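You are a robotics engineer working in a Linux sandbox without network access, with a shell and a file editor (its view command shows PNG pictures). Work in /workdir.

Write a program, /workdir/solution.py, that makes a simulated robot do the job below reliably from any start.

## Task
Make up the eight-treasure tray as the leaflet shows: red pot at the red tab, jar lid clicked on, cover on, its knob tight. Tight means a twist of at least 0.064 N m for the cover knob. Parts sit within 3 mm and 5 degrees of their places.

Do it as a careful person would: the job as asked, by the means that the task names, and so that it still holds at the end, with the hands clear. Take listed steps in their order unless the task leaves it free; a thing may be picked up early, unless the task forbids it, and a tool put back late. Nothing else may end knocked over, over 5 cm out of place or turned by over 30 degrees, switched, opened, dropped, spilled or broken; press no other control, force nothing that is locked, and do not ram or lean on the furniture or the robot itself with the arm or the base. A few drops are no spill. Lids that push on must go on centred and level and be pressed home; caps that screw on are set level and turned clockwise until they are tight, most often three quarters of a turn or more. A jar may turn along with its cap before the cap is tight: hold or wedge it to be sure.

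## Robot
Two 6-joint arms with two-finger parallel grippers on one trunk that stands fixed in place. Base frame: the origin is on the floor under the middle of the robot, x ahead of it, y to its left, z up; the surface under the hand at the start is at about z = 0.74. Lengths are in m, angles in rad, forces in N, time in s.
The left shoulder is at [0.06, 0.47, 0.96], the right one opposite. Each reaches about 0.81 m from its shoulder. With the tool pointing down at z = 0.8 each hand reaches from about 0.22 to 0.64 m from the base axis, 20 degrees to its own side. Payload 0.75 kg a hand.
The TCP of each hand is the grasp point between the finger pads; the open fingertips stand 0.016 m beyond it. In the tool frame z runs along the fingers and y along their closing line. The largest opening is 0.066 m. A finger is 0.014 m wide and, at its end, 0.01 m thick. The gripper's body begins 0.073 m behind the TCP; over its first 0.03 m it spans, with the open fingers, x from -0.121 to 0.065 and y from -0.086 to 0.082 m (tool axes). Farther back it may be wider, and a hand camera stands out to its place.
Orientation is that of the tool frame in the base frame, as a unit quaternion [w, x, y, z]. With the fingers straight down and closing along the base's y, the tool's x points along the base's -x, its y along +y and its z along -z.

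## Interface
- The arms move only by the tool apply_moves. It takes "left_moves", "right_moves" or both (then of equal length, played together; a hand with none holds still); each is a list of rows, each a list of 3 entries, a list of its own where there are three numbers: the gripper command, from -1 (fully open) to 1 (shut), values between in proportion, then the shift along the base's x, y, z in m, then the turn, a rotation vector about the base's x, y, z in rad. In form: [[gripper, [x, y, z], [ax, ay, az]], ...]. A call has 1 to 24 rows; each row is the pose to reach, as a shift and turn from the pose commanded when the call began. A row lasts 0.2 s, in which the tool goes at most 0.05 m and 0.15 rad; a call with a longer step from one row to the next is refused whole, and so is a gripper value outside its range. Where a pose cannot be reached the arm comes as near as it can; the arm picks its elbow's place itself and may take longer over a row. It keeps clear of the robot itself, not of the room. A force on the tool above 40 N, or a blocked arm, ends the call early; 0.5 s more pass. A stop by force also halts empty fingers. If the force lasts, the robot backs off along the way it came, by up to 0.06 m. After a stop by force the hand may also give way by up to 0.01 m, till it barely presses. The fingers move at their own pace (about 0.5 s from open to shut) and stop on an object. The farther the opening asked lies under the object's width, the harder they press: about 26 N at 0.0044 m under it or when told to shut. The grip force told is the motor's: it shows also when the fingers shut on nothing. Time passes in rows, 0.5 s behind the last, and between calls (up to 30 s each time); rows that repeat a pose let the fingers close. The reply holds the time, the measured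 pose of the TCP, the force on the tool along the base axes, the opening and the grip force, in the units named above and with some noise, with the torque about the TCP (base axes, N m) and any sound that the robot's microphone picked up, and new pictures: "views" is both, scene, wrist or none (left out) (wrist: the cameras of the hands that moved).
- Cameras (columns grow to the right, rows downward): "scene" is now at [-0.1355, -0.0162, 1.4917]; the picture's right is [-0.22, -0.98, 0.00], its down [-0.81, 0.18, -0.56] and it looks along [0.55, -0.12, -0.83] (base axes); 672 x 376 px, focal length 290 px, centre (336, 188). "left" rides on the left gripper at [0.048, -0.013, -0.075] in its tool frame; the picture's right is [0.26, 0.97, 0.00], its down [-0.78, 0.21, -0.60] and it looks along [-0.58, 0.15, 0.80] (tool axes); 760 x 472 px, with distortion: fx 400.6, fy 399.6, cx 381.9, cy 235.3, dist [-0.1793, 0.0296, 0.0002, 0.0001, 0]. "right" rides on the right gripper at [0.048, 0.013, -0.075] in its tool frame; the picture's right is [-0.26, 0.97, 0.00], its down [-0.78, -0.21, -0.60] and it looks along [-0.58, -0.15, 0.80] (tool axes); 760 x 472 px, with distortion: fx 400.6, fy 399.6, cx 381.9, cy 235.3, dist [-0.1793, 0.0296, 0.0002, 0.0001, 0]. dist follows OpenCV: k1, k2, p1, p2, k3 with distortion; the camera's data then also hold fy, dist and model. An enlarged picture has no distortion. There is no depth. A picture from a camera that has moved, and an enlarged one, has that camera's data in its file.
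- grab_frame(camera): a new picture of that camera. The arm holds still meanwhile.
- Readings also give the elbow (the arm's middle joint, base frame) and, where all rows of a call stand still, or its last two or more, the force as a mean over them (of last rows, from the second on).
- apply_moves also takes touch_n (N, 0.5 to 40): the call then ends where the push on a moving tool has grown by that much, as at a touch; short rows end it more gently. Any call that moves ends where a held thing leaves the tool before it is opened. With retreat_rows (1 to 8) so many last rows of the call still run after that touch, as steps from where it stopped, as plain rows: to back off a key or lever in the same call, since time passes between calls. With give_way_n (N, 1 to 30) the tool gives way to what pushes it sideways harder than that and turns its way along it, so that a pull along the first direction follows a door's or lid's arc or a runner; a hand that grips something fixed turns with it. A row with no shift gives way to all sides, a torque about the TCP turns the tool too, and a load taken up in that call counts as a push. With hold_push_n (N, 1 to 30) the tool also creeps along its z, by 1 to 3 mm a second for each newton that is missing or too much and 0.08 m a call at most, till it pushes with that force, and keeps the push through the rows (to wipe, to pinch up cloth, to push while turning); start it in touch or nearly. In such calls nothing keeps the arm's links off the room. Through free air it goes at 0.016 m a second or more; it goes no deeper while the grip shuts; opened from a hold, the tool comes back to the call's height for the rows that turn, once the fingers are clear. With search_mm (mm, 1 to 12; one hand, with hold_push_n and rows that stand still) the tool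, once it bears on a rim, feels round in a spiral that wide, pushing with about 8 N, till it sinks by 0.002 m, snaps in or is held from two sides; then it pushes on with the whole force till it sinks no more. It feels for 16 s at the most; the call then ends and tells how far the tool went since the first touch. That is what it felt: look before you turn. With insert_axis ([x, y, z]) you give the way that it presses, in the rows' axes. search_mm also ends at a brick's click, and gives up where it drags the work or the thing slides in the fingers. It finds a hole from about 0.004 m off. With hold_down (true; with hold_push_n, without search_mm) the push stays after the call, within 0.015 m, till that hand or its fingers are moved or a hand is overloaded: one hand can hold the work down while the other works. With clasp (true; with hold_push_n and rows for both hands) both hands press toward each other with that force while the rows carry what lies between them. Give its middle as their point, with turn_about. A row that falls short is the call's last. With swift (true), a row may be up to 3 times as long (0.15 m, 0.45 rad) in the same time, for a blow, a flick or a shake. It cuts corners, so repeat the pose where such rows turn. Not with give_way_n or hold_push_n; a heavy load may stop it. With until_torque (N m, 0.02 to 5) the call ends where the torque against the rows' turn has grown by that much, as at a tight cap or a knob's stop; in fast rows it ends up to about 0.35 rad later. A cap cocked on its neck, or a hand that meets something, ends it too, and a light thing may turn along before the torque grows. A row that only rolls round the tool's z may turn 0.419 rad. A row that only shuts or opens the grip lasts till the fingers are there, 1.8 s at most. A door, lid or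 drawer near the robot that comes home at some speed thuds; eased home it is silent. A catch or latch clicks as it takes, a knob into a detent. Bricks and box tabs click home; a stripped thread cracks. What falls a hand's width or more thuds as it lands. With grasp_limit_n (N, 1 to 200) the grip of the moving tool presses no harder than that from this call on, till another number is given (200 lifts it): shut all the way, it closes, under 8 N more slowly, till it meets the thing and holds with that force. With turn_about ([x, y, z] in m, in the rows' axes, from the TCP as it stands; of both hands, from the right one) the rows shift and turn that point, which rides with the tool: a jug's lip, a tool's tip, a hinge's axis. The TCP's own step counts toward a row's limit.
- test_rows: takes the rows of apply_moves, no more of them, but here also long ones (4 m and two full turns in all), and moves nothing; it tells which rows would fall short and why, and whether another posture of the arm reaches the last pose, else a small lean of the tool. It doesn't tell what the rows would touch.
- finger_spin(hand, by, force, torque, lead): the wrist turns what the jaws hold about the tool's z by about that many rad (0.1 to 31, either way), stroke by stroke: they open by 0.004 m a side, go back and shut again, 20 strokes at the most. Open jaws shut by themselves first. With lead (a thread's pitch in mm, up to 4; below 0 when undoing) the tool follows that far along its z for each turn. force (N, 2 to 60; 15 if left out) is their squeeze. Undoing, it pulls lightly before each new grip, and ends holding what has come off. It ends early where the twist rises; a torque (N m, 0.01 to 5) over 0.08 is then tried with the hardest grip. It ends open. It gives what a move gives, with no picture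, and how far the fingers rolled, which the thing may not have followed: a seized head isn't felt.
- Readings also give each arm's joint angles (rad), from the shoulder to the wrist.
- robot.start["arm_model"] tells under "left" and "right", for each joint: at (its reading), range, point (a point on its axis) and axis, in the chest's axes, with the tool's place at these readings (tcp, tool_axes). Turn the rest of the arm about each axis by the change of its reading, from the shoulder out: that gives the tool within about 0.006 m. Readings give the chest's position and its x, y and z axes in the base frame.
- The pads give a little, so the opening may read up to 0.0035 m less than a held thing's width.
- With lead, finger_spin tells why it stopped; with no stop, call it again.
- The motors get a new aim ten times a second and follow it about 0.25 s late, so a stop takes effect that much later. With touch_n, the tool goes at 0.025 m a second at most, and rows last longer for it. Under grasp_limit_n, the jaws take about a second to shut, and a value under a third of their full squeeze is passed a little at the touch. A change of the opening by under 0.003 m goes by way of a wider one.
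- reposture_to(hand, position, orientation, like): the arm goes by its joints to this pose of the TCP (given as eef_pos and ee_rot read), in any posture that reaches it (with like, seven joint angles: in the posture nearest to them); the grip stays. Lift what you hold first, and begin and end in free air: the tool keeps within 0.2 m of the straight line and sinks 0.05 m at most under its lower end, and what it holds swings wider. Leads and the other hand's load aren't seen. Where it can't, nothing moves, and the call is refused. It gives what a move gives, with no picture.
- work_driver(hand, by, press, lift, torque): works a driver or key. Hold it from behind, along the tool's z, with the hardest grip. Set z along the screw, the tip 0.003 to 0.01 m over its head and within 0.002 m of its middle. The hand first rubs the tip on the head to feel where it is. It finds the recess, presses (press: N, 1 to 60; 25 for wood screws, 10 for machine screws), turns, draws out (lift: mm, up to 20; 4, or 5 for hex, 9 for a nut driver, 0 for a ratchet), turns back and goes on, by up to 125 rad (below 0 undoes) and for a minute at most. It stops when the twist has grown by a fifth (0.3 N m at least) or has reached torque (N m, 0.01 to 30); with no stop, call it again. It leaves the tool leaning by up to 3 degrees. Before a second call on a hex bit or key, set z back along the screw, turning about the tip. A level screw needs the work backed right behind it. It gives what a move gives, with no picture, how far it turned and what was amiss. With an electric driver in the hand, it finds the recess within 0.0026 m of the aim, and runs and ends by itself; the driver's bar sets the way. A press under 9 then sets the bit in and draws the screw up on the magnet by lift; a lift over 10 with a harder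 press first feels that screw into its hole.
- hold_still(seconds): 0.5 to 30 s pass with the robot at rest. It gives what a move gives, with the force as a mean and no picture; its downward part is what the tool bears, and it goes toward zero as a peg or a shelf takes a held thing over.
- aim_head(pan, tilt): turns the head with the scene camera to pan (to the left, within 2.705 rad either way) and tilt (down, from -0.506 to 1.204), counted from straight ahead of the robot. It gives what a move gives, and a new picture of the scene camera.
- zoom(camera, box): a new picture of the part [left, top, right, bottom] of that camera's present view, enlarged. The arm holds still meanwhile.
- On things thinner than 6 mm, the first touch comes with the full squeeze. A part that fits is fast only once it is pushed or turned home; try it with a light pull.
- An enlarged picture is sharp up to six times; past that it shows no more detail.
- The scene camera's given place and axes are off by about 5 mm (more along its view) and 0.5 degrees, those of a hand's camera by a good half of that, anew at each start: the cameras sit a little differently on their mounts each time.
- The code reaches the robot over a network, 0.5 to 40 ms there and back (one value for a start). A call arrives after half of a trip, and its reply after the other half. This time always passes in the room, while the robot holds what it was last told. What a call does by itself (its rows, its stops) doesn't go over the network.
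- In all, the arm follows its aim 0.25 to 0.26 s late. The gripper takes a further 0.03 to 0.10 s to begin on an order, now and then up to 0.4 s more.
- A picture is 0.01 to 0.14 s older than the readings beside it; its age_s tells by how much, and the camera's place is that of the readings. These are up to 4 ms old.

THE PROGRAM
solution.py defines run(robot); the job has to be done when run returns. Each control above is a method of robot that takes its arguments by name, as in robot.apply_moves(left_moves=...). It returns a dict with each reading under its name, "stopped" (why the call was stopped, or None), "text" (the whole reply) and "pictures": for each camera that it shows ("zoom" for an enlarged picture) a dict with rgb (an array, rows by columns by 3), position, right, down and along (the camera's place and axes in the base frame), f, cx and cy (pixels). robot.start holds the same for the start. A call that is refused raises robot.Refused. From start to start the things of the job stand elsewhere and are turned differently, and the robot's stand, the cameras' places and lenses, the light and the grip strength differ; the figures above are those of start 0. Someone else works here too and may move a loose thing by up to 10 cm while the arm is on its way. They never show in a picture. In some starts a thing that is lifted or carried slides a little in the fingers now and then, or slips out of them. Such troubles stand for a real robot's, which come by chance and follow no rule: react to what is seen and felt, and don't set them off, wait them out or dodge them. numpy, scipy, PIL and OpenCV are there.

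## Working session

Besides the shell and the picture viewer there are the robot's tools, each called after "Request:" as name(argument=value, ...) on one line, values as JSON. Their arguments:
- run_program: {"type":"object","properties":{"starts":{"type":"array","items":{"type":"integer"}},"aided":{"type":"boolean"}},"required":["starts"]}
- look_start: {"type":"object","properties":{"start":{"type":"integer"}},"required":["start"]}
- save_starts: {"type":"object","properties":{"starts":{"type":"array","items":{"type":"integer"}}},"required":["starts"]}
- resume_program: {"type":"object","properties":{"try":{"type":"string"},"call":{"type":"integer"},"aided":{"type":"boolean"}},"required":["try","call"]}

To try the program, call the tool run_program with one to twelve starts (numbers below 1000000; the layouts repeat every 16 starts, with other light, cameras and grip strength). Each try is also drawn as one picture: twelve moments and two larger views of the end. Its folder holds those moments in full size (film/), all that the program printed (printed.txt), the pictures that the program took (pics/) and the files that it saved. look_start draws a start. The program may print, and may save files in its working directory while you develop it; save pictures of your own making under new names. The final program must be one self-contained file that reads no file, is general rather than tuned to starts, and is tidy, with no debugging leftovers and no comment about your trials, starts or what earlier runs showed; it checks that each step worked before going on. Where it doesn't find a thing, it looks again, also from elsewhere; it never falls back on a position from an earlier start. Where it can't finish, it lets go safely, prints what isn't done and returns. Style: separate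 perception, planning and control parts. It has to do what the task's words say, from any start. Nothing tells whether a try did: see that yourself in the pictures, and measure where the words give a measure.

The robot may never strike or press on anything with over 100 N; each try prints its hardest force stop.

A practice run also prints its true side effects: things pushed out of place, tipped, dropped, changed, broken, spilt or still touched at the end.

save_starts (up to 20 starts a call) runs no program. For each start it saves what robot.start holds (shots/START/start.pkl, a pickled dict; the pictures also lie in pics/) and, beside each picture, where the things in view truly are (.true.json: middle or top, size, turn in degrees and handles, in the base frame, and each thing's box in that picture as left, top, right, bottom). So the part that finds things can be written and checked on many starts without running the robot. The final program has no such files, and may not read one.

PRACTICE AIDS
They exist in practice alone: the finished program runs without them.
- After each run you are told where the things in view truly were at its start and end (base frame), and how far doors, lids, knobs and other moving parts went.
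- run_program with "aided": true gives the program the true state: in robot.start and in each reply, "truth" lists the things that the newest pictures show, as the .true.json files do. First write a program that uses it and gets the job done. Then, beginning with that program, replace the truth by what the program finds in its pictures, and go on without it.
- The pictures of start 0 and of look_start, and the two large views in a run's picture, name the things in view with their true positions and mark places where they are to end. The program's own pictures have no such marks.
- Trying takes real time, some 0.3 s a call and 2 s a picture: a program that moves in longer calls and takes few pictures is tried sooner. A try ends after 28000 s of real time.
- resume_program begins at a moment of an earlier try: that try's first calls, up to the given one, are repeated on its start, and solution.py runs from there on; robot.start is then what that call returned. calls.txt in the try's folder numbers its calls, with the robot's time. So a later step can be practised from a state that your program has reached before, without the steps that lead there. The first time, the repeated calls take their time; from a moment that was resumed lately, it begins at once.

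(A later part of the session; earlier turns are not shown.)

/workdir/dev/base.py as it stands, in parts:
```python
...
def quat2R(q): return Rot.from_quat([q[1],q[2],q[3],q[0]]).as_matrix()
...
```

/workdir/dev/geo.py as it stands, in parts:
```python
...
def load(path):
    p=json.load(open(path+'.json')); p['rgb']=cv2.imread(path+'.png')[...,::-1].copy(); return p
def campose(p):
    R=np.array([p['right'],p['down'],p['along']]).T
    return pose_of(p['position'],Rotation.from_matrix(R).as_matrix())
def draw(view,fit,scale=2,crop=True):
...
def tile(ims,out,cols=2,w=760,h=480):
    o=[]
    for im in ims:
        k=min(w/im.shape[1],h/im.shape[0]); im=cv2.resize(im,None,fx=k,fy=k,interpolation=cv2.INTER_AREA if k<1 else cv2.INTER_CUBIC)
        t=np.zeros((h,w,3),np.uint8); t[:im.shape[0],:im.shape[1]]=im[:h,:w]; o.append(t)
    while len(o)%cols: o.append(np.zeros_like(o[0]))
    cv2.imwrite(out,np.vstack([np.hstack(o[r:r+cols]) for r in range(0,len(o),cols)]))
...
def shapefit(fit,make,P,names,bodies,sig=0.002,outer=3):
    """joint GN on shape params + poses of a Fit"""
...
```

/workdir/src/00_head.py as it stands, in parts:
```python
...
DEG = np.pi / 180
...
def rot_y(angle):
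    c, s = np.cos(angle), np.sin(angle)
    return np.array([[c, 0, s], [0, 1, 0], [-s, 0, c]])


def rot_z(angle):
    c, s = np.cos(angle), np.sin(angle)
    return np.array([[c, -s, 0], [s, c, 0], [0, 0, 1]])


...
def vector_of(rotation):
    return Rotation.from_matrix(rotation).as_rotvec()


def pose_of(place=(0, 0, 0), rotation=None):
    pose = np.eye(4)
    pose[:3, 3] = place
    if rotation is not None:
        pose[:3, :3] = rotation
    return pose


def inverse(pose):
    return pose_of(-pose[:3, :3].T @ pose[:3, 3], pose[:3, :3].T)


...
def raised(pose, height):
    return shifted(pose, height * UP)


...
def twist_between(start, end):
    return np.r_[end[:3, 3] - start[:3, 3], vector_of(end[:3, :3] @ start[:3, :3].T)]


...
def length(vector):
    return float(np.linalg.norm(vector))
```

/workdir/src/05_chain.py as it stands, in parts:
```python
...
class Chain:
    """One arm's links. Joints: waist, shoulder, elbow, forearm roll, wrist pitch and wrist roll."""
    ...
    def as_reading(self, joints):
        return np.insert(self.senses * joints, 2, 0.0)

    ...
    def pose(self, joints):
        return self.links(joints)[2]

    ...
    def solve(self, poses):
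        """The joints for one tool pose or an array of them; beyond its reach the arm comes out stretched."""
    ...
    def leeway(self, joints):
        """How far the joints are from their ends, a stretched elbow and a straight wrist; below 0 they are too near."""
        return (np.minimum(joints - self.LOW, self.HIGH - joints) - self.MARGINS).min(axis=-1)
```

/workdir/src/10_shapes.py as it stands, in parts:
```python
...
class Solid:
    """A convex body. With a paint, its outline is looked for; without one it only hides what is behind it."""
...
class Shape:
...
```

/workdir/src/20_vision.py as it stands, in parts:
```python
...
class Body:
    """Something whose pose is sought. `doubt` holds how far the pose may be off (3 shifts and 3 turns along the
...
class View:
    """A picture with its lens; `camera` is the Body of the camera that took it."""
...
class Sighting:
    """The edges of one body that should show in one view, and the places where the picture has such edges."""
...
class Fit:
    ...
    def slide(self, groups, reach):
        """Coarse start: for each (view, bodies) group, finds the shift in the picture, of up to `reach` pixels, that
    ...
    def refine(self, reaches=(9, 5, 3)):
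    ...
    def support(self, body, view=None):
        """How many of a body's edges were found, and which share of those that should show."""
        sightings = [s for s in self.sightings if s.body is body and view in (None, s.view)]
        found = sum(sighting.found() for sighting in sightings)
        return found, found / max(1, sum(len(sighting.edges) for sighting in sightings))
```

View /workdir/tmp/a.png

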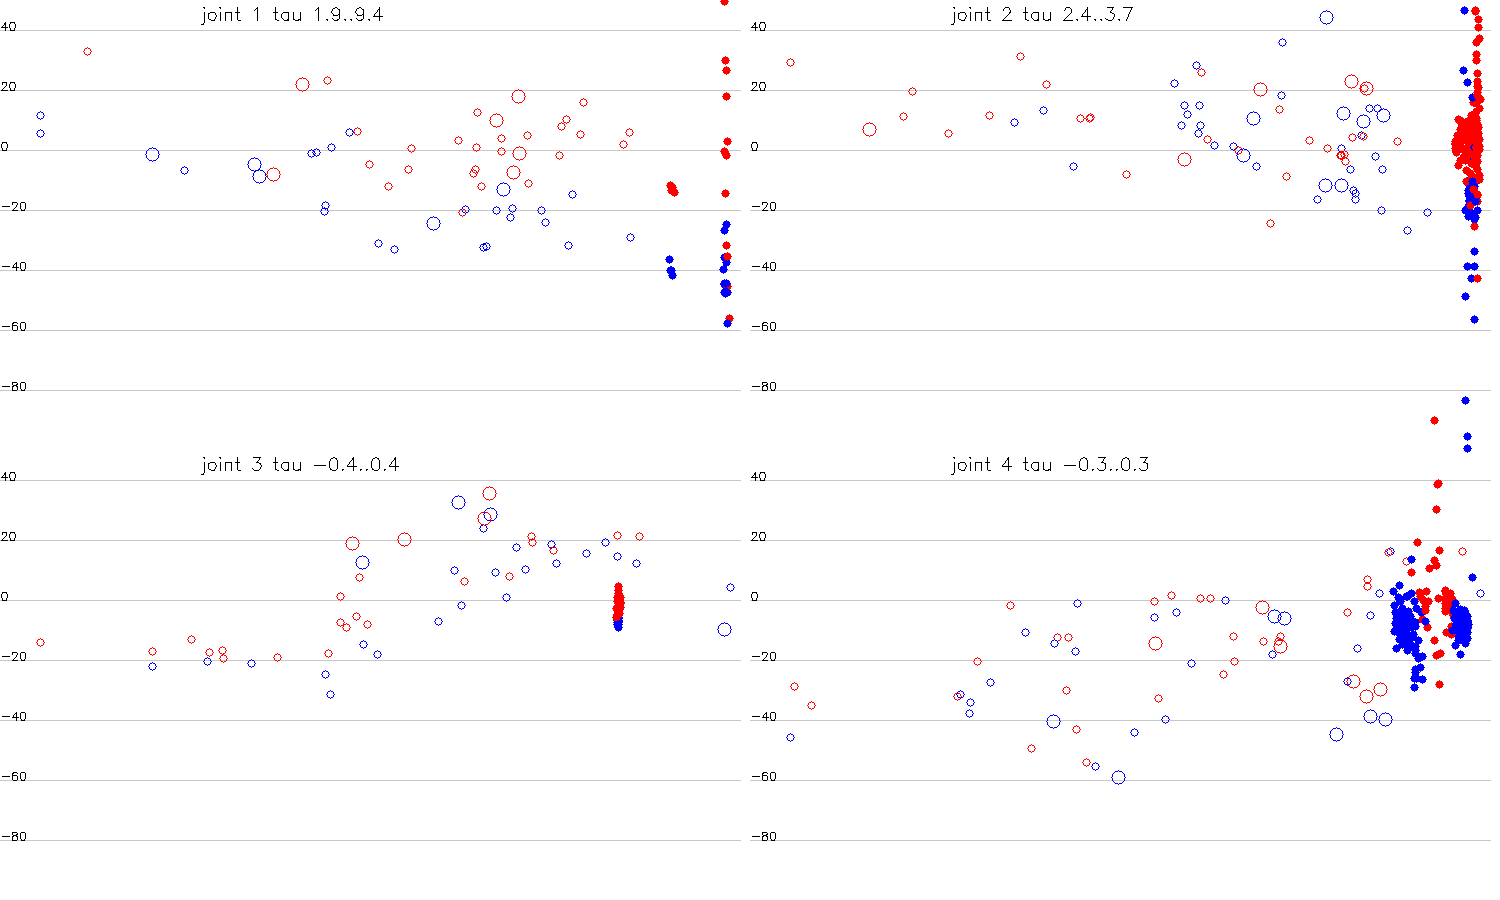

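```bash
cd /workdir; cat > dev/g11.py <<'E'
exec(open('/workdir/dev/geo.py').read())
from scipy.optimize import least_squares
sys.path.insert(0,'dev')
from base import quat2R
# tip corners from silhouettes
def corners(p):
    g=p['rgb'].astype(np.float32).mean(2); g=cv2.GaussianBlur(g,(0,0),0.8)
    m=(cv2.resize(g,None,fx=4,fy=4,interpolation=cv2.INTER_CUBIC)<0.5*np.percentile(g,70)+15).astype(np.uint8)
    cs,_=cv2.findContours(m,cv2.RETR_EXTERNAL,cv2.CHAIN_APPROX_NONE)
    cs=sorted(cs,key=cv2.contourArea)[-2:]; cs=sorted(cs,key=lambda c:c[:,0,0].mean())
    return [(c[:,0]+0.5)/4-0.5 for c in cs]
M0={}
for h in ('left','right'):
    Ms=[]
    for s in range(16):
        d=pickle.load(open(f'shots/{s}/start.pkl','rb')); Ms.append(inverse(pose_of(d[h+'_eef_pos'],quat2R(d[h+'_ee_rot'])))@campose(d['pictures'][h]))
    M0[h]=pose_of(np.mean([M[:3,3] for M in Ms],0),Rotation.from_matrix([M[:3,:3] for M in Ms]).mean().as_matrix())
    print(h,M0[h][:3,3]*1e3,M0[h][:3,:3].round(4).tolist(),np.std([vector_of(M[:3,:3]@M0[h][:3,:3].T) for M in Ms],0)/DEG)
pickle.dump(M0,open('tmp/M0.pkl','wb'))
R6='runs/006_start1/pics/%03d_'
for h,ids,gaps in (('left',(2,3,4,6),(66.2,53.2,40.1,26.3)),('right',(12,13,14,16),(66.1,52.5,40,26))):
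  for i,gap in zip(ids,gaps):
    p=load(R6%i+h); v=View(p,Body(M0[h]))
    for c,sg in zip(corners(p),(-1,1)):
        ap=cv2.approxPolyDP(c.astype(np.float32)[:,None],2.0,True)[:,0]
        P=[]
        for u in ap:
            r=v.ray(u); X=v.eye+r*(sg*gap/2e3-v.eye[1])/r[1]; P.append((u,X))
        k=np.argmin(ap[:,1]) if sg*(1 if h=='right' else -1)<0 else np.argmax([X[2] if abs(X[2])<0.03 and abs(X[0])<0.01 and X[0]>0 else -9 for u,X in P])
        print(h,gap,sg,[(tuple(P[j%len(P)][0].round(0).tolist()),tuple((P[j%len(P)][1][[0,2]]*1e3).round(1).tolist())) for j in range(k-2,k+3)])
E
python3 dev/g11.py
```

```text
left [ 48.22 -12.87 -74.65] [[0.2563, -0.7757, -0.5768], [0.9666, 0.2058, 0.1526], [0.0003, -0.5966, 0.8025]] [0.08 0.07 0.08]
right [ 48.19  12.77 -73.31] [[-0.2564, -0.7755, -0.5769], [0.9666, -0.2057, -0.1531], [0.0001, -0.5968, 0.8024]] [0.07 0.07 0.05]
left 66.2 -1 [((101.0, 464.0), (-3.2, -59.6)), ((176.0, 291.0), (-1.2, -32.2)), ((250.0, 149.0), (3.0, 11.4)), ((253.0, 111.0), (13.0, 10.4)), ((145.0, 120.0), (29.4, -37.2))]
left 66.2 1 [((723.0, 303.0), (29.7, -47.9)), ((628.0, 241.0), (24.0, -29.0)), ((510.0, 174.0), (9.1, 19.4)), ((495.0, 206.0), (-1.3, 19.0)), ((521.0, 350.0), (-10.2, -23.9))]
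left 53.2 -1 [((139.0, 471.0), (2.7, -61.0)), ((210.0, 293.0), (3.1, -35.0)), ((275.0, 155.0), (4.2, 8.9)), ((280.0, 117.0), (13.8, 8.4)), ((272.0, 115.0), (17.5, -0.6))]
left 53.2 1 [((699.0, 297.0), (30.5, -49.0)), ((593.0, 228.0), (24.1, -28.1)), ((487.0, 168.0), (8.8, 19.8)), ((473.0, 201.0), (-1.6, 19.3)), ((495.0, 345.0), (-9.6, -23.9))]
left 40.1 -1 [((180.0, 471.0), (14.0, -63.6)), ((234.0, 321.0), (12.5, -46.5)), ((300.0, 161.0), (7.6, 2.1)), ((306.0, 123.0), (16.3, 2.0)), ((296.0, 122.0), (23.6, -15.8))]
left 40.1 1 [((546.0, 208.0), (23.3, -24.0)), ((469.0, 163.0), (10.4, 16.4)), ((463.0, 162.0), (8.4, 20.6)), ((450.0, 196.0), (-2.0, 19.9)), ((466.0, 325.0), (-8.3, -21.0))]
left 26.3 -1 [((268.0, 333.0), (45.2, -72.3)), ((327.0, 166.0), (39.3, -57.7)), ((335.0, 129.0), (41.7, -59.0)), ((326.0, 128.0), (45.4, -67.8)), ((256.0, 141.0), (47.6, -73.4))]
left 26.3 1 [((535.0, 212.0), (26.7, -32.8)), ((447.0, 159.0), (11.5, 12.9)), ((437.0, 156.0), (7.6, 22.2)), ((425.0, 191.0), (-2.7, 21.0)), ((446.0, 471.0), (-11.0, -50.4))]
right 66.1 -1 [((252.0, 256.0), (-2.7, -0.2)), ((260.0, 213.0), (0.8, 13.8)), ((245.0, 184.0), (10.0, 13.7)), ((144.0, 242.0), (22.7, -26.4)), ((32.0, 317.0), (29.4, -48.6))]
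right 66.1 1 [((629.0, 136.0), (28.5, -38.1)), ((509.0, 119.0), (9.8, 14.6)), ((501.0, 120.0), (6.2, 23.0)), ((504.0, 157.0), (-5.0, 24.3)), ((582.0, 317.0), (-8.7, -29.9))]
right 52.5 -1 [((259.0, 352.0), (-6.6, -26.8)), ((282.0, 209.0), (1.1, 12.4)), ((267.0, 178.0), (10.5, 12.6)), ((254.0, 183.0), (13.4, 4.9)), ((165.0, 238.0), (24.2, -29.4))]
right 52.5 1 [((587.0, 142.0), (31.5, -43.2)), ((484.0, 125.0), (12.0, 9.2)), ((474.0, 126.0), (5.7, 24.2)), ((479.0, 164.0), (-6.0, 25.3)), ((547.0, 318.0), (-4.7, -31.7))]
right 40 -1 [((287.0, 334.0), (-5.1, -24.6)), ((304.0, 204.0), (1.1, 12.2)), ((291.0, 172.0), (10.4, 12.5)), ((281.0, 175.0), (13.0, 6.5)), ((198.0, 226.0), (24.6, -29.4))]
right 40 1 [((560.0, 152.0), (37.1, -53.7)), ((455.0, 131.0), (10.9, 12.1)), ((448.0, 132.0), (1.4, 34.1)), ((454.0, 171.0), (-13.6, 38.3)), ((517.0, 332.0), (1.3, -37.8))]
right 26 -1 [((307.0, 471.0), (-6.8, -50.7)), ((329.0, 199.0), (1.7, 10.6)), ((317.0, 166.0), (10.7, 11.5)), ((310.0, 166.0), (13.1, 6.8)), ((233.0, 215.0), (25.9, -31.2))]
right 26 1 [((494.0, 154.0), (47.5, -72.0)), ((427.0, 138.0), (36.8, -47.4)), ((419.0, 139.0), (56.4, -92.1)), ((426.0, 173.0), (57.3, -90.2)), ((485.0, 350.0), (43.4, -69.9))]
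```

```bash
cd /workdir; cat > dev/g12.py <<'E'
exec(open('/workdir/dev/geo.py').read())
M0=pickle.load(open('tmp/M0.pkl','rb'))
Z1=-0.022
def fingers(P,gap):
    c=np.array([[P['wp'],0,P['zt']],[-P['wm'],0,P['zt']],[P['wp'],P['t0'],P['zt']],[-P['wm'],P['t0'],P['zt']],
       [P['xp'],0,Z1],[-P['xm'],0,Z1],[P['xp'],P['t1'],Z1],[-P['xm'],P['t1'],Z1]])+[0,gap/2+P['dy'],0]
    return Shape([Solid(c*[1,s,1],'black',lambda a,b:max(a[2],b[2])>0,0.001) for s in (1,-1)])
P=dict(wp=0.005,wm=0.005,zt=0.016,t0=0.002,xp=0.021,xm=0.008,t1=0.012,dy=0.0)
R6='runs/006_start1/pics/%03d_'
class F2(Fit):
    def sight(s):
        s.sightings=[Sighting(v,v.body,[]) for v in s.views]
views=[];bodies=[]
def add(p,cam,gap):
    v=View(p,cam); v.body=Body(np.eye(4),fingers(P,gap)); views.append(v); bodies.append((v.body,(gap,))); return v
for h,ids,gaps in (('left',(2,3,4,6,7),(66.2,53.2,40.1,26.3,13)),('right',(12,13,14,16,17),(66.1,52.5,40,26,13.1))):
    cam=Body(M0[h],doubt=[.003]*3+[.005]*3)
    vs=[add(load(R6%i+h),cam,g/1e3) for i,g in zip(ids,gaps)]
    f=F2(vs,[v.body for v in vs]).slide([(v,[v.body]) for v in vs[:1]],40).refine((15,9,5,3))
    cam.pose=M0[h] if 0 else cam.pose
f=F2(views,[v.body for v in views])
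for k,b in enumerate(f.free):
    h=('left','right')[k]; f.origins[k]=M0[h]; f.pivots[k]=M0[h][:3,3]; f.twists[k]=twist_between(M0[h],b.pose)
for it in range(2): P=shapefit(f,fingers,P,'wp wm t0 xp xm t1 dy'.split(),bodies,sig=0.004)
print(f.twists*1e3,[f.support(v.body) for v in views])
tile([draw(v,f,2) for v in [views[i] for i in (0,2,4,5,7,9)]],'tmp/a.png',2,900,400)
T={'left':[],'right':[]}
for h in T:
  for s in range(16):
    cam=Body(M0[h],doubt=[.003]*3+[.005]*3); v=add(load(f'shots/{s}/pics/000_{h}'),cam,0.066)
    f=F2([v],[v.body]).slide([(v,[v.body])],40).refine((15,9,5,3)); T[h].append(f.twists[0]*1e3); print(h,s,T[h][-1],f.support(v.body),cam.spread*1e3)
  print(np.mean(T[h],0),np.std(T[h],0))
E
python3 dev/g12.py
```

```text
wp=8.04(1.47)  wm=2.12(1.47)  t0=1.65(0.23)  xp=16.66(1.46)  xm=7.77(1.46)  t1=15.24(0.34)  dy=0.48(0.06)
wp=8.61(1.47)  wm=1.73(1.47)  t0=1.03(0.20)  xp=16.61(1.46)  xm=7.32(1.46)  t1=16.45(0.30)  dy=0.44(0.06)
[[-1.13  1.77 -2.58  4.59  0.18  0.86]
 [ 0.16  1.16 -2.05 -4.96 -0.93  1.13]] [(153, 0.85), (146, 0.8111111111111111), (146, 0.8111111111111111), (134, 0.7444444444444445), (111, 0.7551020408163265), (140, 0.7777777777777778), (140, 0.7777777777777778), (142, 0.7888888888888889), (138, 0.9019607843137255), (113, 0.7151898734177216)]
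left 0 [-0.82  0.87  1.2   2.72 -2.18  0.23] (86, 0.4777777777777778) [0.27 0.49 0.4  4.18 3.34 2.84]
left 1 [-1.45  1.69 -2.6   5.31  0.24 -4.18] (86, 0.4777777777777778) [0.31 0.48 0.42 4.06 3.49 3.86]
left 2 [ 0.37  2.84  1.23  4.41 -1.63 -0.92] (113, 0.6277777777777778) [0.24 0.45 0.36 3.92 3.08 2.4 ]
left 3 [-1.67 -2.68  0.83  4.09 -0.39 -4.61] (83, 0.46111111111111114) [0.27 0.5  0.46 4.06 3.15 2.59]
left 4 [-0.92 -0.04 -0.86  4.92 -4.2  -2.6 ] (123, 0.6833333333333333) [0.23 0.49 0.3  3.96 2.82 2.39]
left 5 [ 1.91  0.65 -0.61 -5.58 -2.96 12.43] (95, 0.5277777777777778) [0.26 0.53 0.5  4.1  3.27 2.95]
left 6 [-0.32  0.1   0.86  2.15 -0.85  0.83] (92, 0.5111111111111111) [0.27 0.5  0.4  4.15 3.26 2.75]
left 7 [1.41 3.19 1.55 2.86 2.65 1.83] (136, 0.7555555555555555) [0.22 0.47 0.29 3.75 2.72 2.46]
left 8 [ 3.58 -1.08 -3.95  4.47  1.59 -2.96] (88, 0.4888888888888889) [0.33 0.5  0.41 4.11 3.85 3.33]
left 9 [ 2.14 -2.9  -5.26  3.36 -3.54 -1.79] (129, 0.7166666666666667) [0.25 0.53 0.32 3.97 2.82 2.56]
left 10 [ 4.96  1.53 -5.87  2.91  0.95  1.11] (126, 0.7) [0.25 0.51 0.37 3.82 2.89 2.57]
left 11 [-0.56 -4.13  0.96  8.28  2.75 -7.71] (118, 0.6555555555555556) [0.24 0.5  0.34 3.99 2.7  2.54]
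left 12 [ 3.79  1.6  -3.63  3.44 -0.43 -1.3 ] (109, 0.6055555555555555) [0.26 0.49 0.37 3.93 3.22 2.7 ]
left 13 [ 3.04 -2.   -3.53  1.    3.64  1.87] (96, 0.5333333333333333) [0.3  0.52 0.45 4.14 3.45 2.91]
left 14 [-1.1  -0.77  0.18  3.15 -1.52 -0.11] (89, 0.49444444444444446) [0.27 0.48 0.43 4.27 3.34 2.7 ]
left 15 [-0.33  1.42 -3.85  4.3  -1.23 -1.85] (143, 0.7944444444444444) [0.23 0.49 0.28 3.88 2.79 2.32]
[ 0.88  0.02 -1.46  3.24 -0.44 -0.61] [2.05 2.05 2.5  2.76 2.23 4.19]
right 0 [-2.05 -3.31  0.84 -8.31  1.4  -2.47] (149, 0.8277777777777777) [0.25 0.37 0.26 3.2  3.2  2.09]
right 1 [-0.08  0.77 -2.21 -8.58  0.21  2.78] (91, 0.5055555555555555) [0.29 0.45 0.37 3.75 3.51 3.01]
right 2 [-1.78 -0.58 -3.34 -9.98  0.45 -1.81] (136, 0.7555555555555555) [0.28 0.4  0.3  3.47 3.33 2.2 ]
right 3 [-2.13 -2.94 -1.27 -6.62  2.11 -3.87] (143, 0.7944444444444444) [0.27 0.38 0.28 3.24 3.33 2.15]
right 4 [ 2.36 -1.3  -6.5  -5.2  -0.73  2.07] (143, 0.7944444444444444) [0.25 0.5  0.29 3.86 2.97 2.44]
right 5 [ 0.25  0.27 -0.5  -3.29  1.52  1.19] (90, 0.5) [0.27 0.45 0.45 4.26 3.34 2.68]
right 6 [ 2.13 -0.04 -6.2  -4.34  0.68 -2.5 ] (119, 0.6611111111111111) [0.31 0.48 0.31 3.79 3.61 2.55]
right 7 [ 0.85  0.72  0.52 -5.02 -0.42  3.51] (112, 0.6222222222222222) [0.25 0.49 0.31 3.96 3.07 2.61]
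right 8 [ 2.37 -4.36 -4.15 -7.05  1.8  -4.22] (135, 0.75) [0.27 0.4  0.28 3.23 3.39 2.37]
right 9 [-3.64 -0.81  3.76 -3.9  -1.54  0.85] (113, 0.6277777777777778) [0.22 0.45 0.26 3.91 2.89 2.34]
right 10 [ 2.11  1.06 -4.04 -6.9   0.79  0.04] (111, 0.6166666666666667) [0.33 0.48 0.35 3.94 3.77 2.74]
right 11 [ 0.27  1.85 -7.62 -4.49 -1.38 -2.64] (120, 0.6666666666666666) [0.33 0.47 0.36 3.89 3.62 2.41]
right 12 [-1.11 -0.73  0.35 -3.68 -1.98  2.28] (88, 0.4888888888888889) [0.29 0.48 0.42 4.22 3.47 2.66]
right 13 [ 1.65 -4.89 -3.5  -5.83  1.18 -0.47] (106, 0.5888888888888889) [0.3  0.42 0.31 3.37 3.87 2.71]
right 14 [-1.06 -3.19 -1.76 -4.83  0.36 -2.68] (116, 0.6444444444444445) [0.27 0.41 0.3  3.38 3.41 2.8 ]
right 15 [ 0.24 -3.24 -0.05 -1.01  0.49 -0.48] (90, 0.5) [0.29 0.48 0.46 4.25 3.7  3.2 ]
[ 0.02 -1.29 -2.23 -5.56  0.31 -0.53] [1.79 2.02 2.97 2.19 1.18 2.38]
```

View /workdir/tmp/a.png

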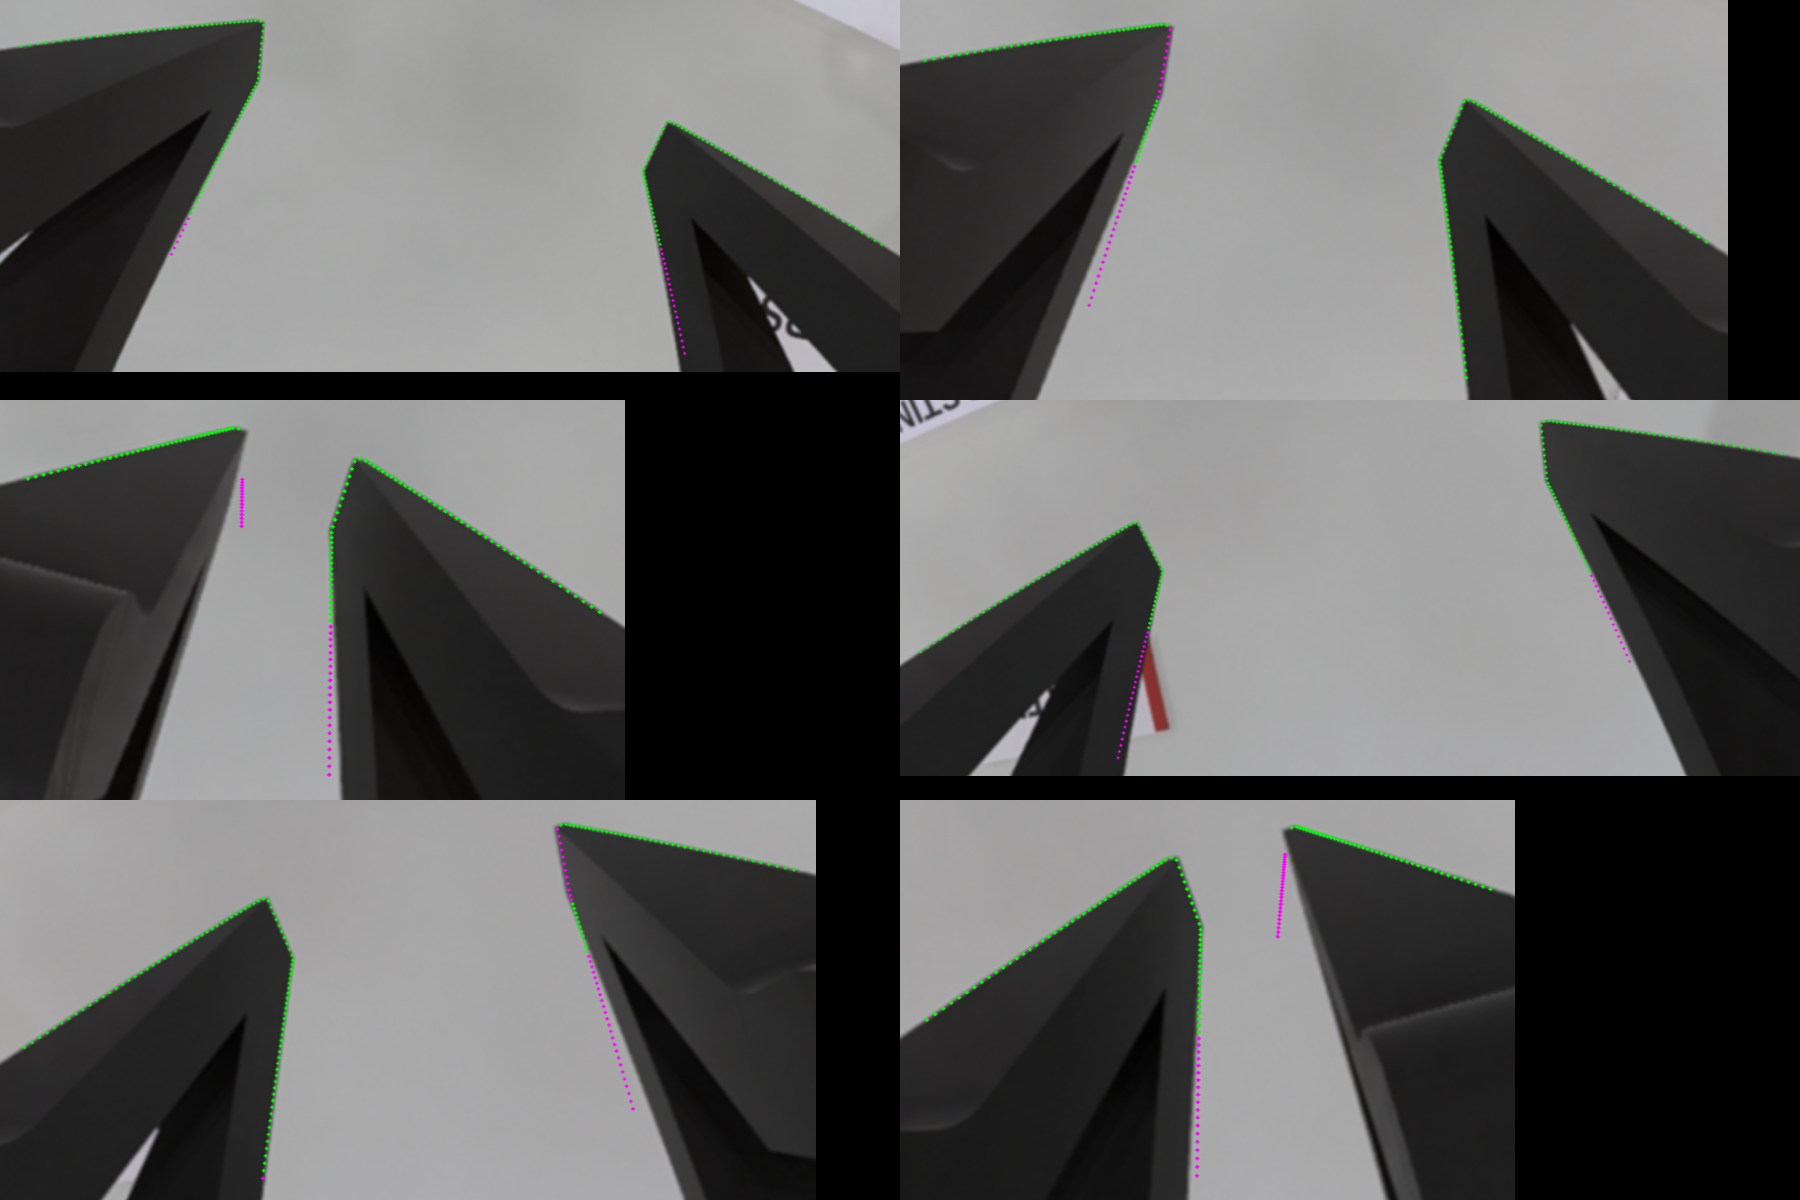

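```bash
cd /workdir; python3 - <<'E'
s=open('dev/g12.py').read()
s=s.replace("[P['xp'],0,Z1],[-P['xm'],0,Z1]","[P['xp'],P['yi'],Z1],[-P['xm'],P['yi'],Z1]")
s=s.replace("P=dict(wp=0.005,wm=0.005,zt=0.016,t0=0.002,xp=0.021,xm=0.008,t1=0.012,dy=0.0)","P=dict(wp=0.0086,wm=0.0018,zt=0.0175,t0=0.001,xp=0.0166,xm=0.0073,t1=0.016,dy=0.0,yi=0.001)")
s=s.replace("'wp wm t0 xp xm t1 dy'.split()","'wp xm t1 dy yi'.split()").replace("range(2): P=","range(3): P=")
s=s.replace("; print(h,s,T[h][-1],f.support(v.body),cam.spread*1e3)","")
s=s.replace("tile([","#tile([")
open('dev/g12.py','w').write(s)
E
python3 dev/g12.py
```

```text
wp=8.57(0.09)  xm=14.22(0.22)  t1=18.70(0.27)  dy=0.01(0.04)  yi=3.42(0.10)
wp=8.59(0.09)  xm=14.90(0.19)  t1=18.85(0.27)  dy=0.00(0.04)  yi=3.69(0.09)
wp=8.59(0.09)  xm=14.91(0.19)  t1=18.85(0.27)  dy=0.00(0.04)  yi=3.70(0.09)
[[-1.13  1.19  0.46  0.29 -6.67 -1.6 ]
 [ 0.21  1.51  1.15 -1.98 -9.1   2.47]] [(192, 1.0), (192, 1.0), (192, 1.0), (192, 1.0), (192, 1.0), (191, 0.9947916666666666), (191, 0.9947916666666666), (192, 1.0), (192, 1.0), (192, 1.0)]
[ 0.82 -0.44  1.15  2.13 -4.31 -1.63] [2.18 1.98 2.92 2.01 2.31 2.41]
[ 0.06 -0.35  0.3  -0.68 -4.24  1.82] [1.82 1.84 2.77 2.21 2.   1.85]
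```

```bash
cd /workdir; python3 - <<'E'
s=open('dev/g12.py').read()
s=s.replace("[-P['wm'],0,P['zt']]","[-P['wm'],0,P['zm']]").replace("[-P['wm'],P['t0'],P['zt']]","[-P['wm'],P['t0'],P['zm']]")
s=s.replace("P=dict(wp=0.0086,wm=0.0018,zt=0.0175,t0=0.001,xp=0.0166,xm=0.0073,t1=0.016,dy=0.0,yi=0.001)","P=dict(wp=0.0086,wm=0.0018,zt=0.0167,zm=0.0167,t0=0.001,xp=0.0166,xm=0.0149,t1=0.0188,dy=0.0,yi=0.0037)")
s=s.replace("'wp xm t1 dy yi'.split()","'wp xm t1 yi zm xp t0'.split()").replace("cam=Body(M0[h],doubt=[.003]*3+[.005]*3)\n    vs","cam=Body(M0[h],doubt=[.003]*3+[.003]*3)\n    vs")
open('dev/g12.py','w').write(s)
E
python3 dev/g12.py
```

```text
wp=8.21(0.12)  xm=15.22(0.24)  t1=18.49(0.26)  yi=3.67(0.06)  zm=16.35(0.36)  xp=15.94(0.15)  t0=1.71(0.19)
wp=8.21(0.12)  xm=15.21(0.24)  t1=18.49(0.26)  yi=3.67(0.06)  zm=16.34(0.36)  xp=15.94(0.15)  t0=1.70(0.19)
wp=8.21(0.12)  xm=15.21(0.24)  t1=18.49(0.26)  yi=3.67(0.06)  zm=16.34(0.36)  xp=15.94(0.15)  t0=1.70(0.19)
[[-1.92  1.16 -0.84 -0.14  0.81 -1.39]
 [-0.58  1.57 -0.17 -1.13 -1.03  2.13]] [(186, 1.0), (186, 1.0), (186, 1.0), (186, 1.0), (186, 1.0), (185, 0.9946236559139785), (185, 0.9946236559139785), (186, 1.0), (186, 1.0), (186, 1.0)]
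[ 0.08 -0.3   0.4   0.96  0.37 -0.81] [2.09 1.89 2.5  2.75 2.31 4.15]
[-0.55 -0.38 -0.84 -0.26  0.45  1.32] [1.85 1.82 2.89 1.82 1.92 1.7 ]
```

```bash
cd /workdir; cat > dev/x3.py <<'E'
import pickle
def quat(R):
    x,y,z,w=Rotation.from_matrix(R).as_quat(); return [w,x,y,z]
DOWN=np.diag([-1.,1,-1])
np.set_printoptions(precision=1,suppress=True,linewidth=220)
def proj(p,c):
    d=np.array(p)-c['position']
    return np.array([c['cx']+c['f']*d@c['right']/(d@c['along']), c['cy']+c['f']*d@c['down']/(d@c['along'])])
def run(robot):
    LOG=[]
    ch={h:Chain(h,robot.start) for h in ('left','right')}
    aim={}; grip={'left':-1,'right':-1}
    def post(h,T):
        q=ch[h].solve(T)
        r=robot.reposture_to(hand=h,position=list(T[:3,3]),orientation=quat(T[:3,:3]),like=list(ch[h].as_reading(q)))
        aim[h]=T; return q
    def go(h,q1):
        c=ch[h]; q0=c.solve(aim[h]); n=2
        while True:
            P=[c.pose(q0+(q1-q0)*(0.5-0.5*np.cos(np.pi*i/n))) for i in range(n+1)]
            if all(length(twist_between(a,b)[:3])<0.045 and length(twist_between(a,b)[3:])<0.135 for a,b in zip(P,P[1:])): break
            n+=1
        P=P[1:]
        while P:
            chunk,P=P[:24],P[24:]
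            r=robot.apply_moves(**{h+'_moves':[[-1,list(e[:3]),list(e[3:])] for e in [twist_between(aim[h],T) for T in chunk]]},views='none'); aim[h]=chunk[-1]
        LOG.append((h,q0,q1,{k:v for k,v in r.items() if k not in('pictures','truth','text')}))
    PARK={h:pose_of([0.3,s*0.56,1.03],rot_z(s*0.36)@DOWN) for h,s in (('left',1),('right',-1))}
    for h in PARK: post(h,PARK[h])
    r=robot.aim_head(pan=0.0,tilt=0.9); c=r['pictures']['scene']
    for x in (0.36,0.64):
        for y in (0.29,-0.29):
            u=np.array([proj([x+a*0.18,y+b*0.33,0.76],c) for a in (-1,1) for b in (-1,1)])
            robot.zoom(camera='scene',box=[int(v) for v in np.r_[u.min(0),u.max(0)]])
    t=[t for t in robot.start['truth'] if 'tray' in t['name'] and 'lacq' in t['name']][0]['centre']
    u=np.array([proj([t[0]+a,t[1]+0.02+b*0.22,z],c) for a,z in ((0.147,0.74),(0.34,1.005)) for b in (-1,1)])
    robot.zoom(camera='scene',box=[int(v) for v in np.r_[u.min(0),u.max(0)]])
    rng=np.random.default_rng(int(c['f']*1000+c['position'][0]*1e4)%10000)
    h='left' if rng.random()<0.5 else 'right'; s=1 if h=='left' else -1
    k=0
    while k<8:
        T=pose_of([rng.uniform(.3,.52),s*rng.uniform(-.15,.3),rng.uniform(.94,.97)],rot_z(-s*rng.uniform(-.5,1.6))@rot_y(-rng.uniform(-.2,.6))@DOWN)
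        q=ch[h].solve(T); q2=ch[h].solve(raised(T,-0.03))
        if min(ch[h].leeway(q),ch[h].leeway(q2))<0 or abs(q[3])>1.2: continue
        go(h,q); go(h,q2); go(h,q); k+=1
    go(h,ch[h].solve(PARK[h]))
    pickle.dump(LOG,open('log.pkl','wb'))
E
cat src/00_head.py src/05_chain.py dev/x3.py > solution.py
```

```text
(no output)
```

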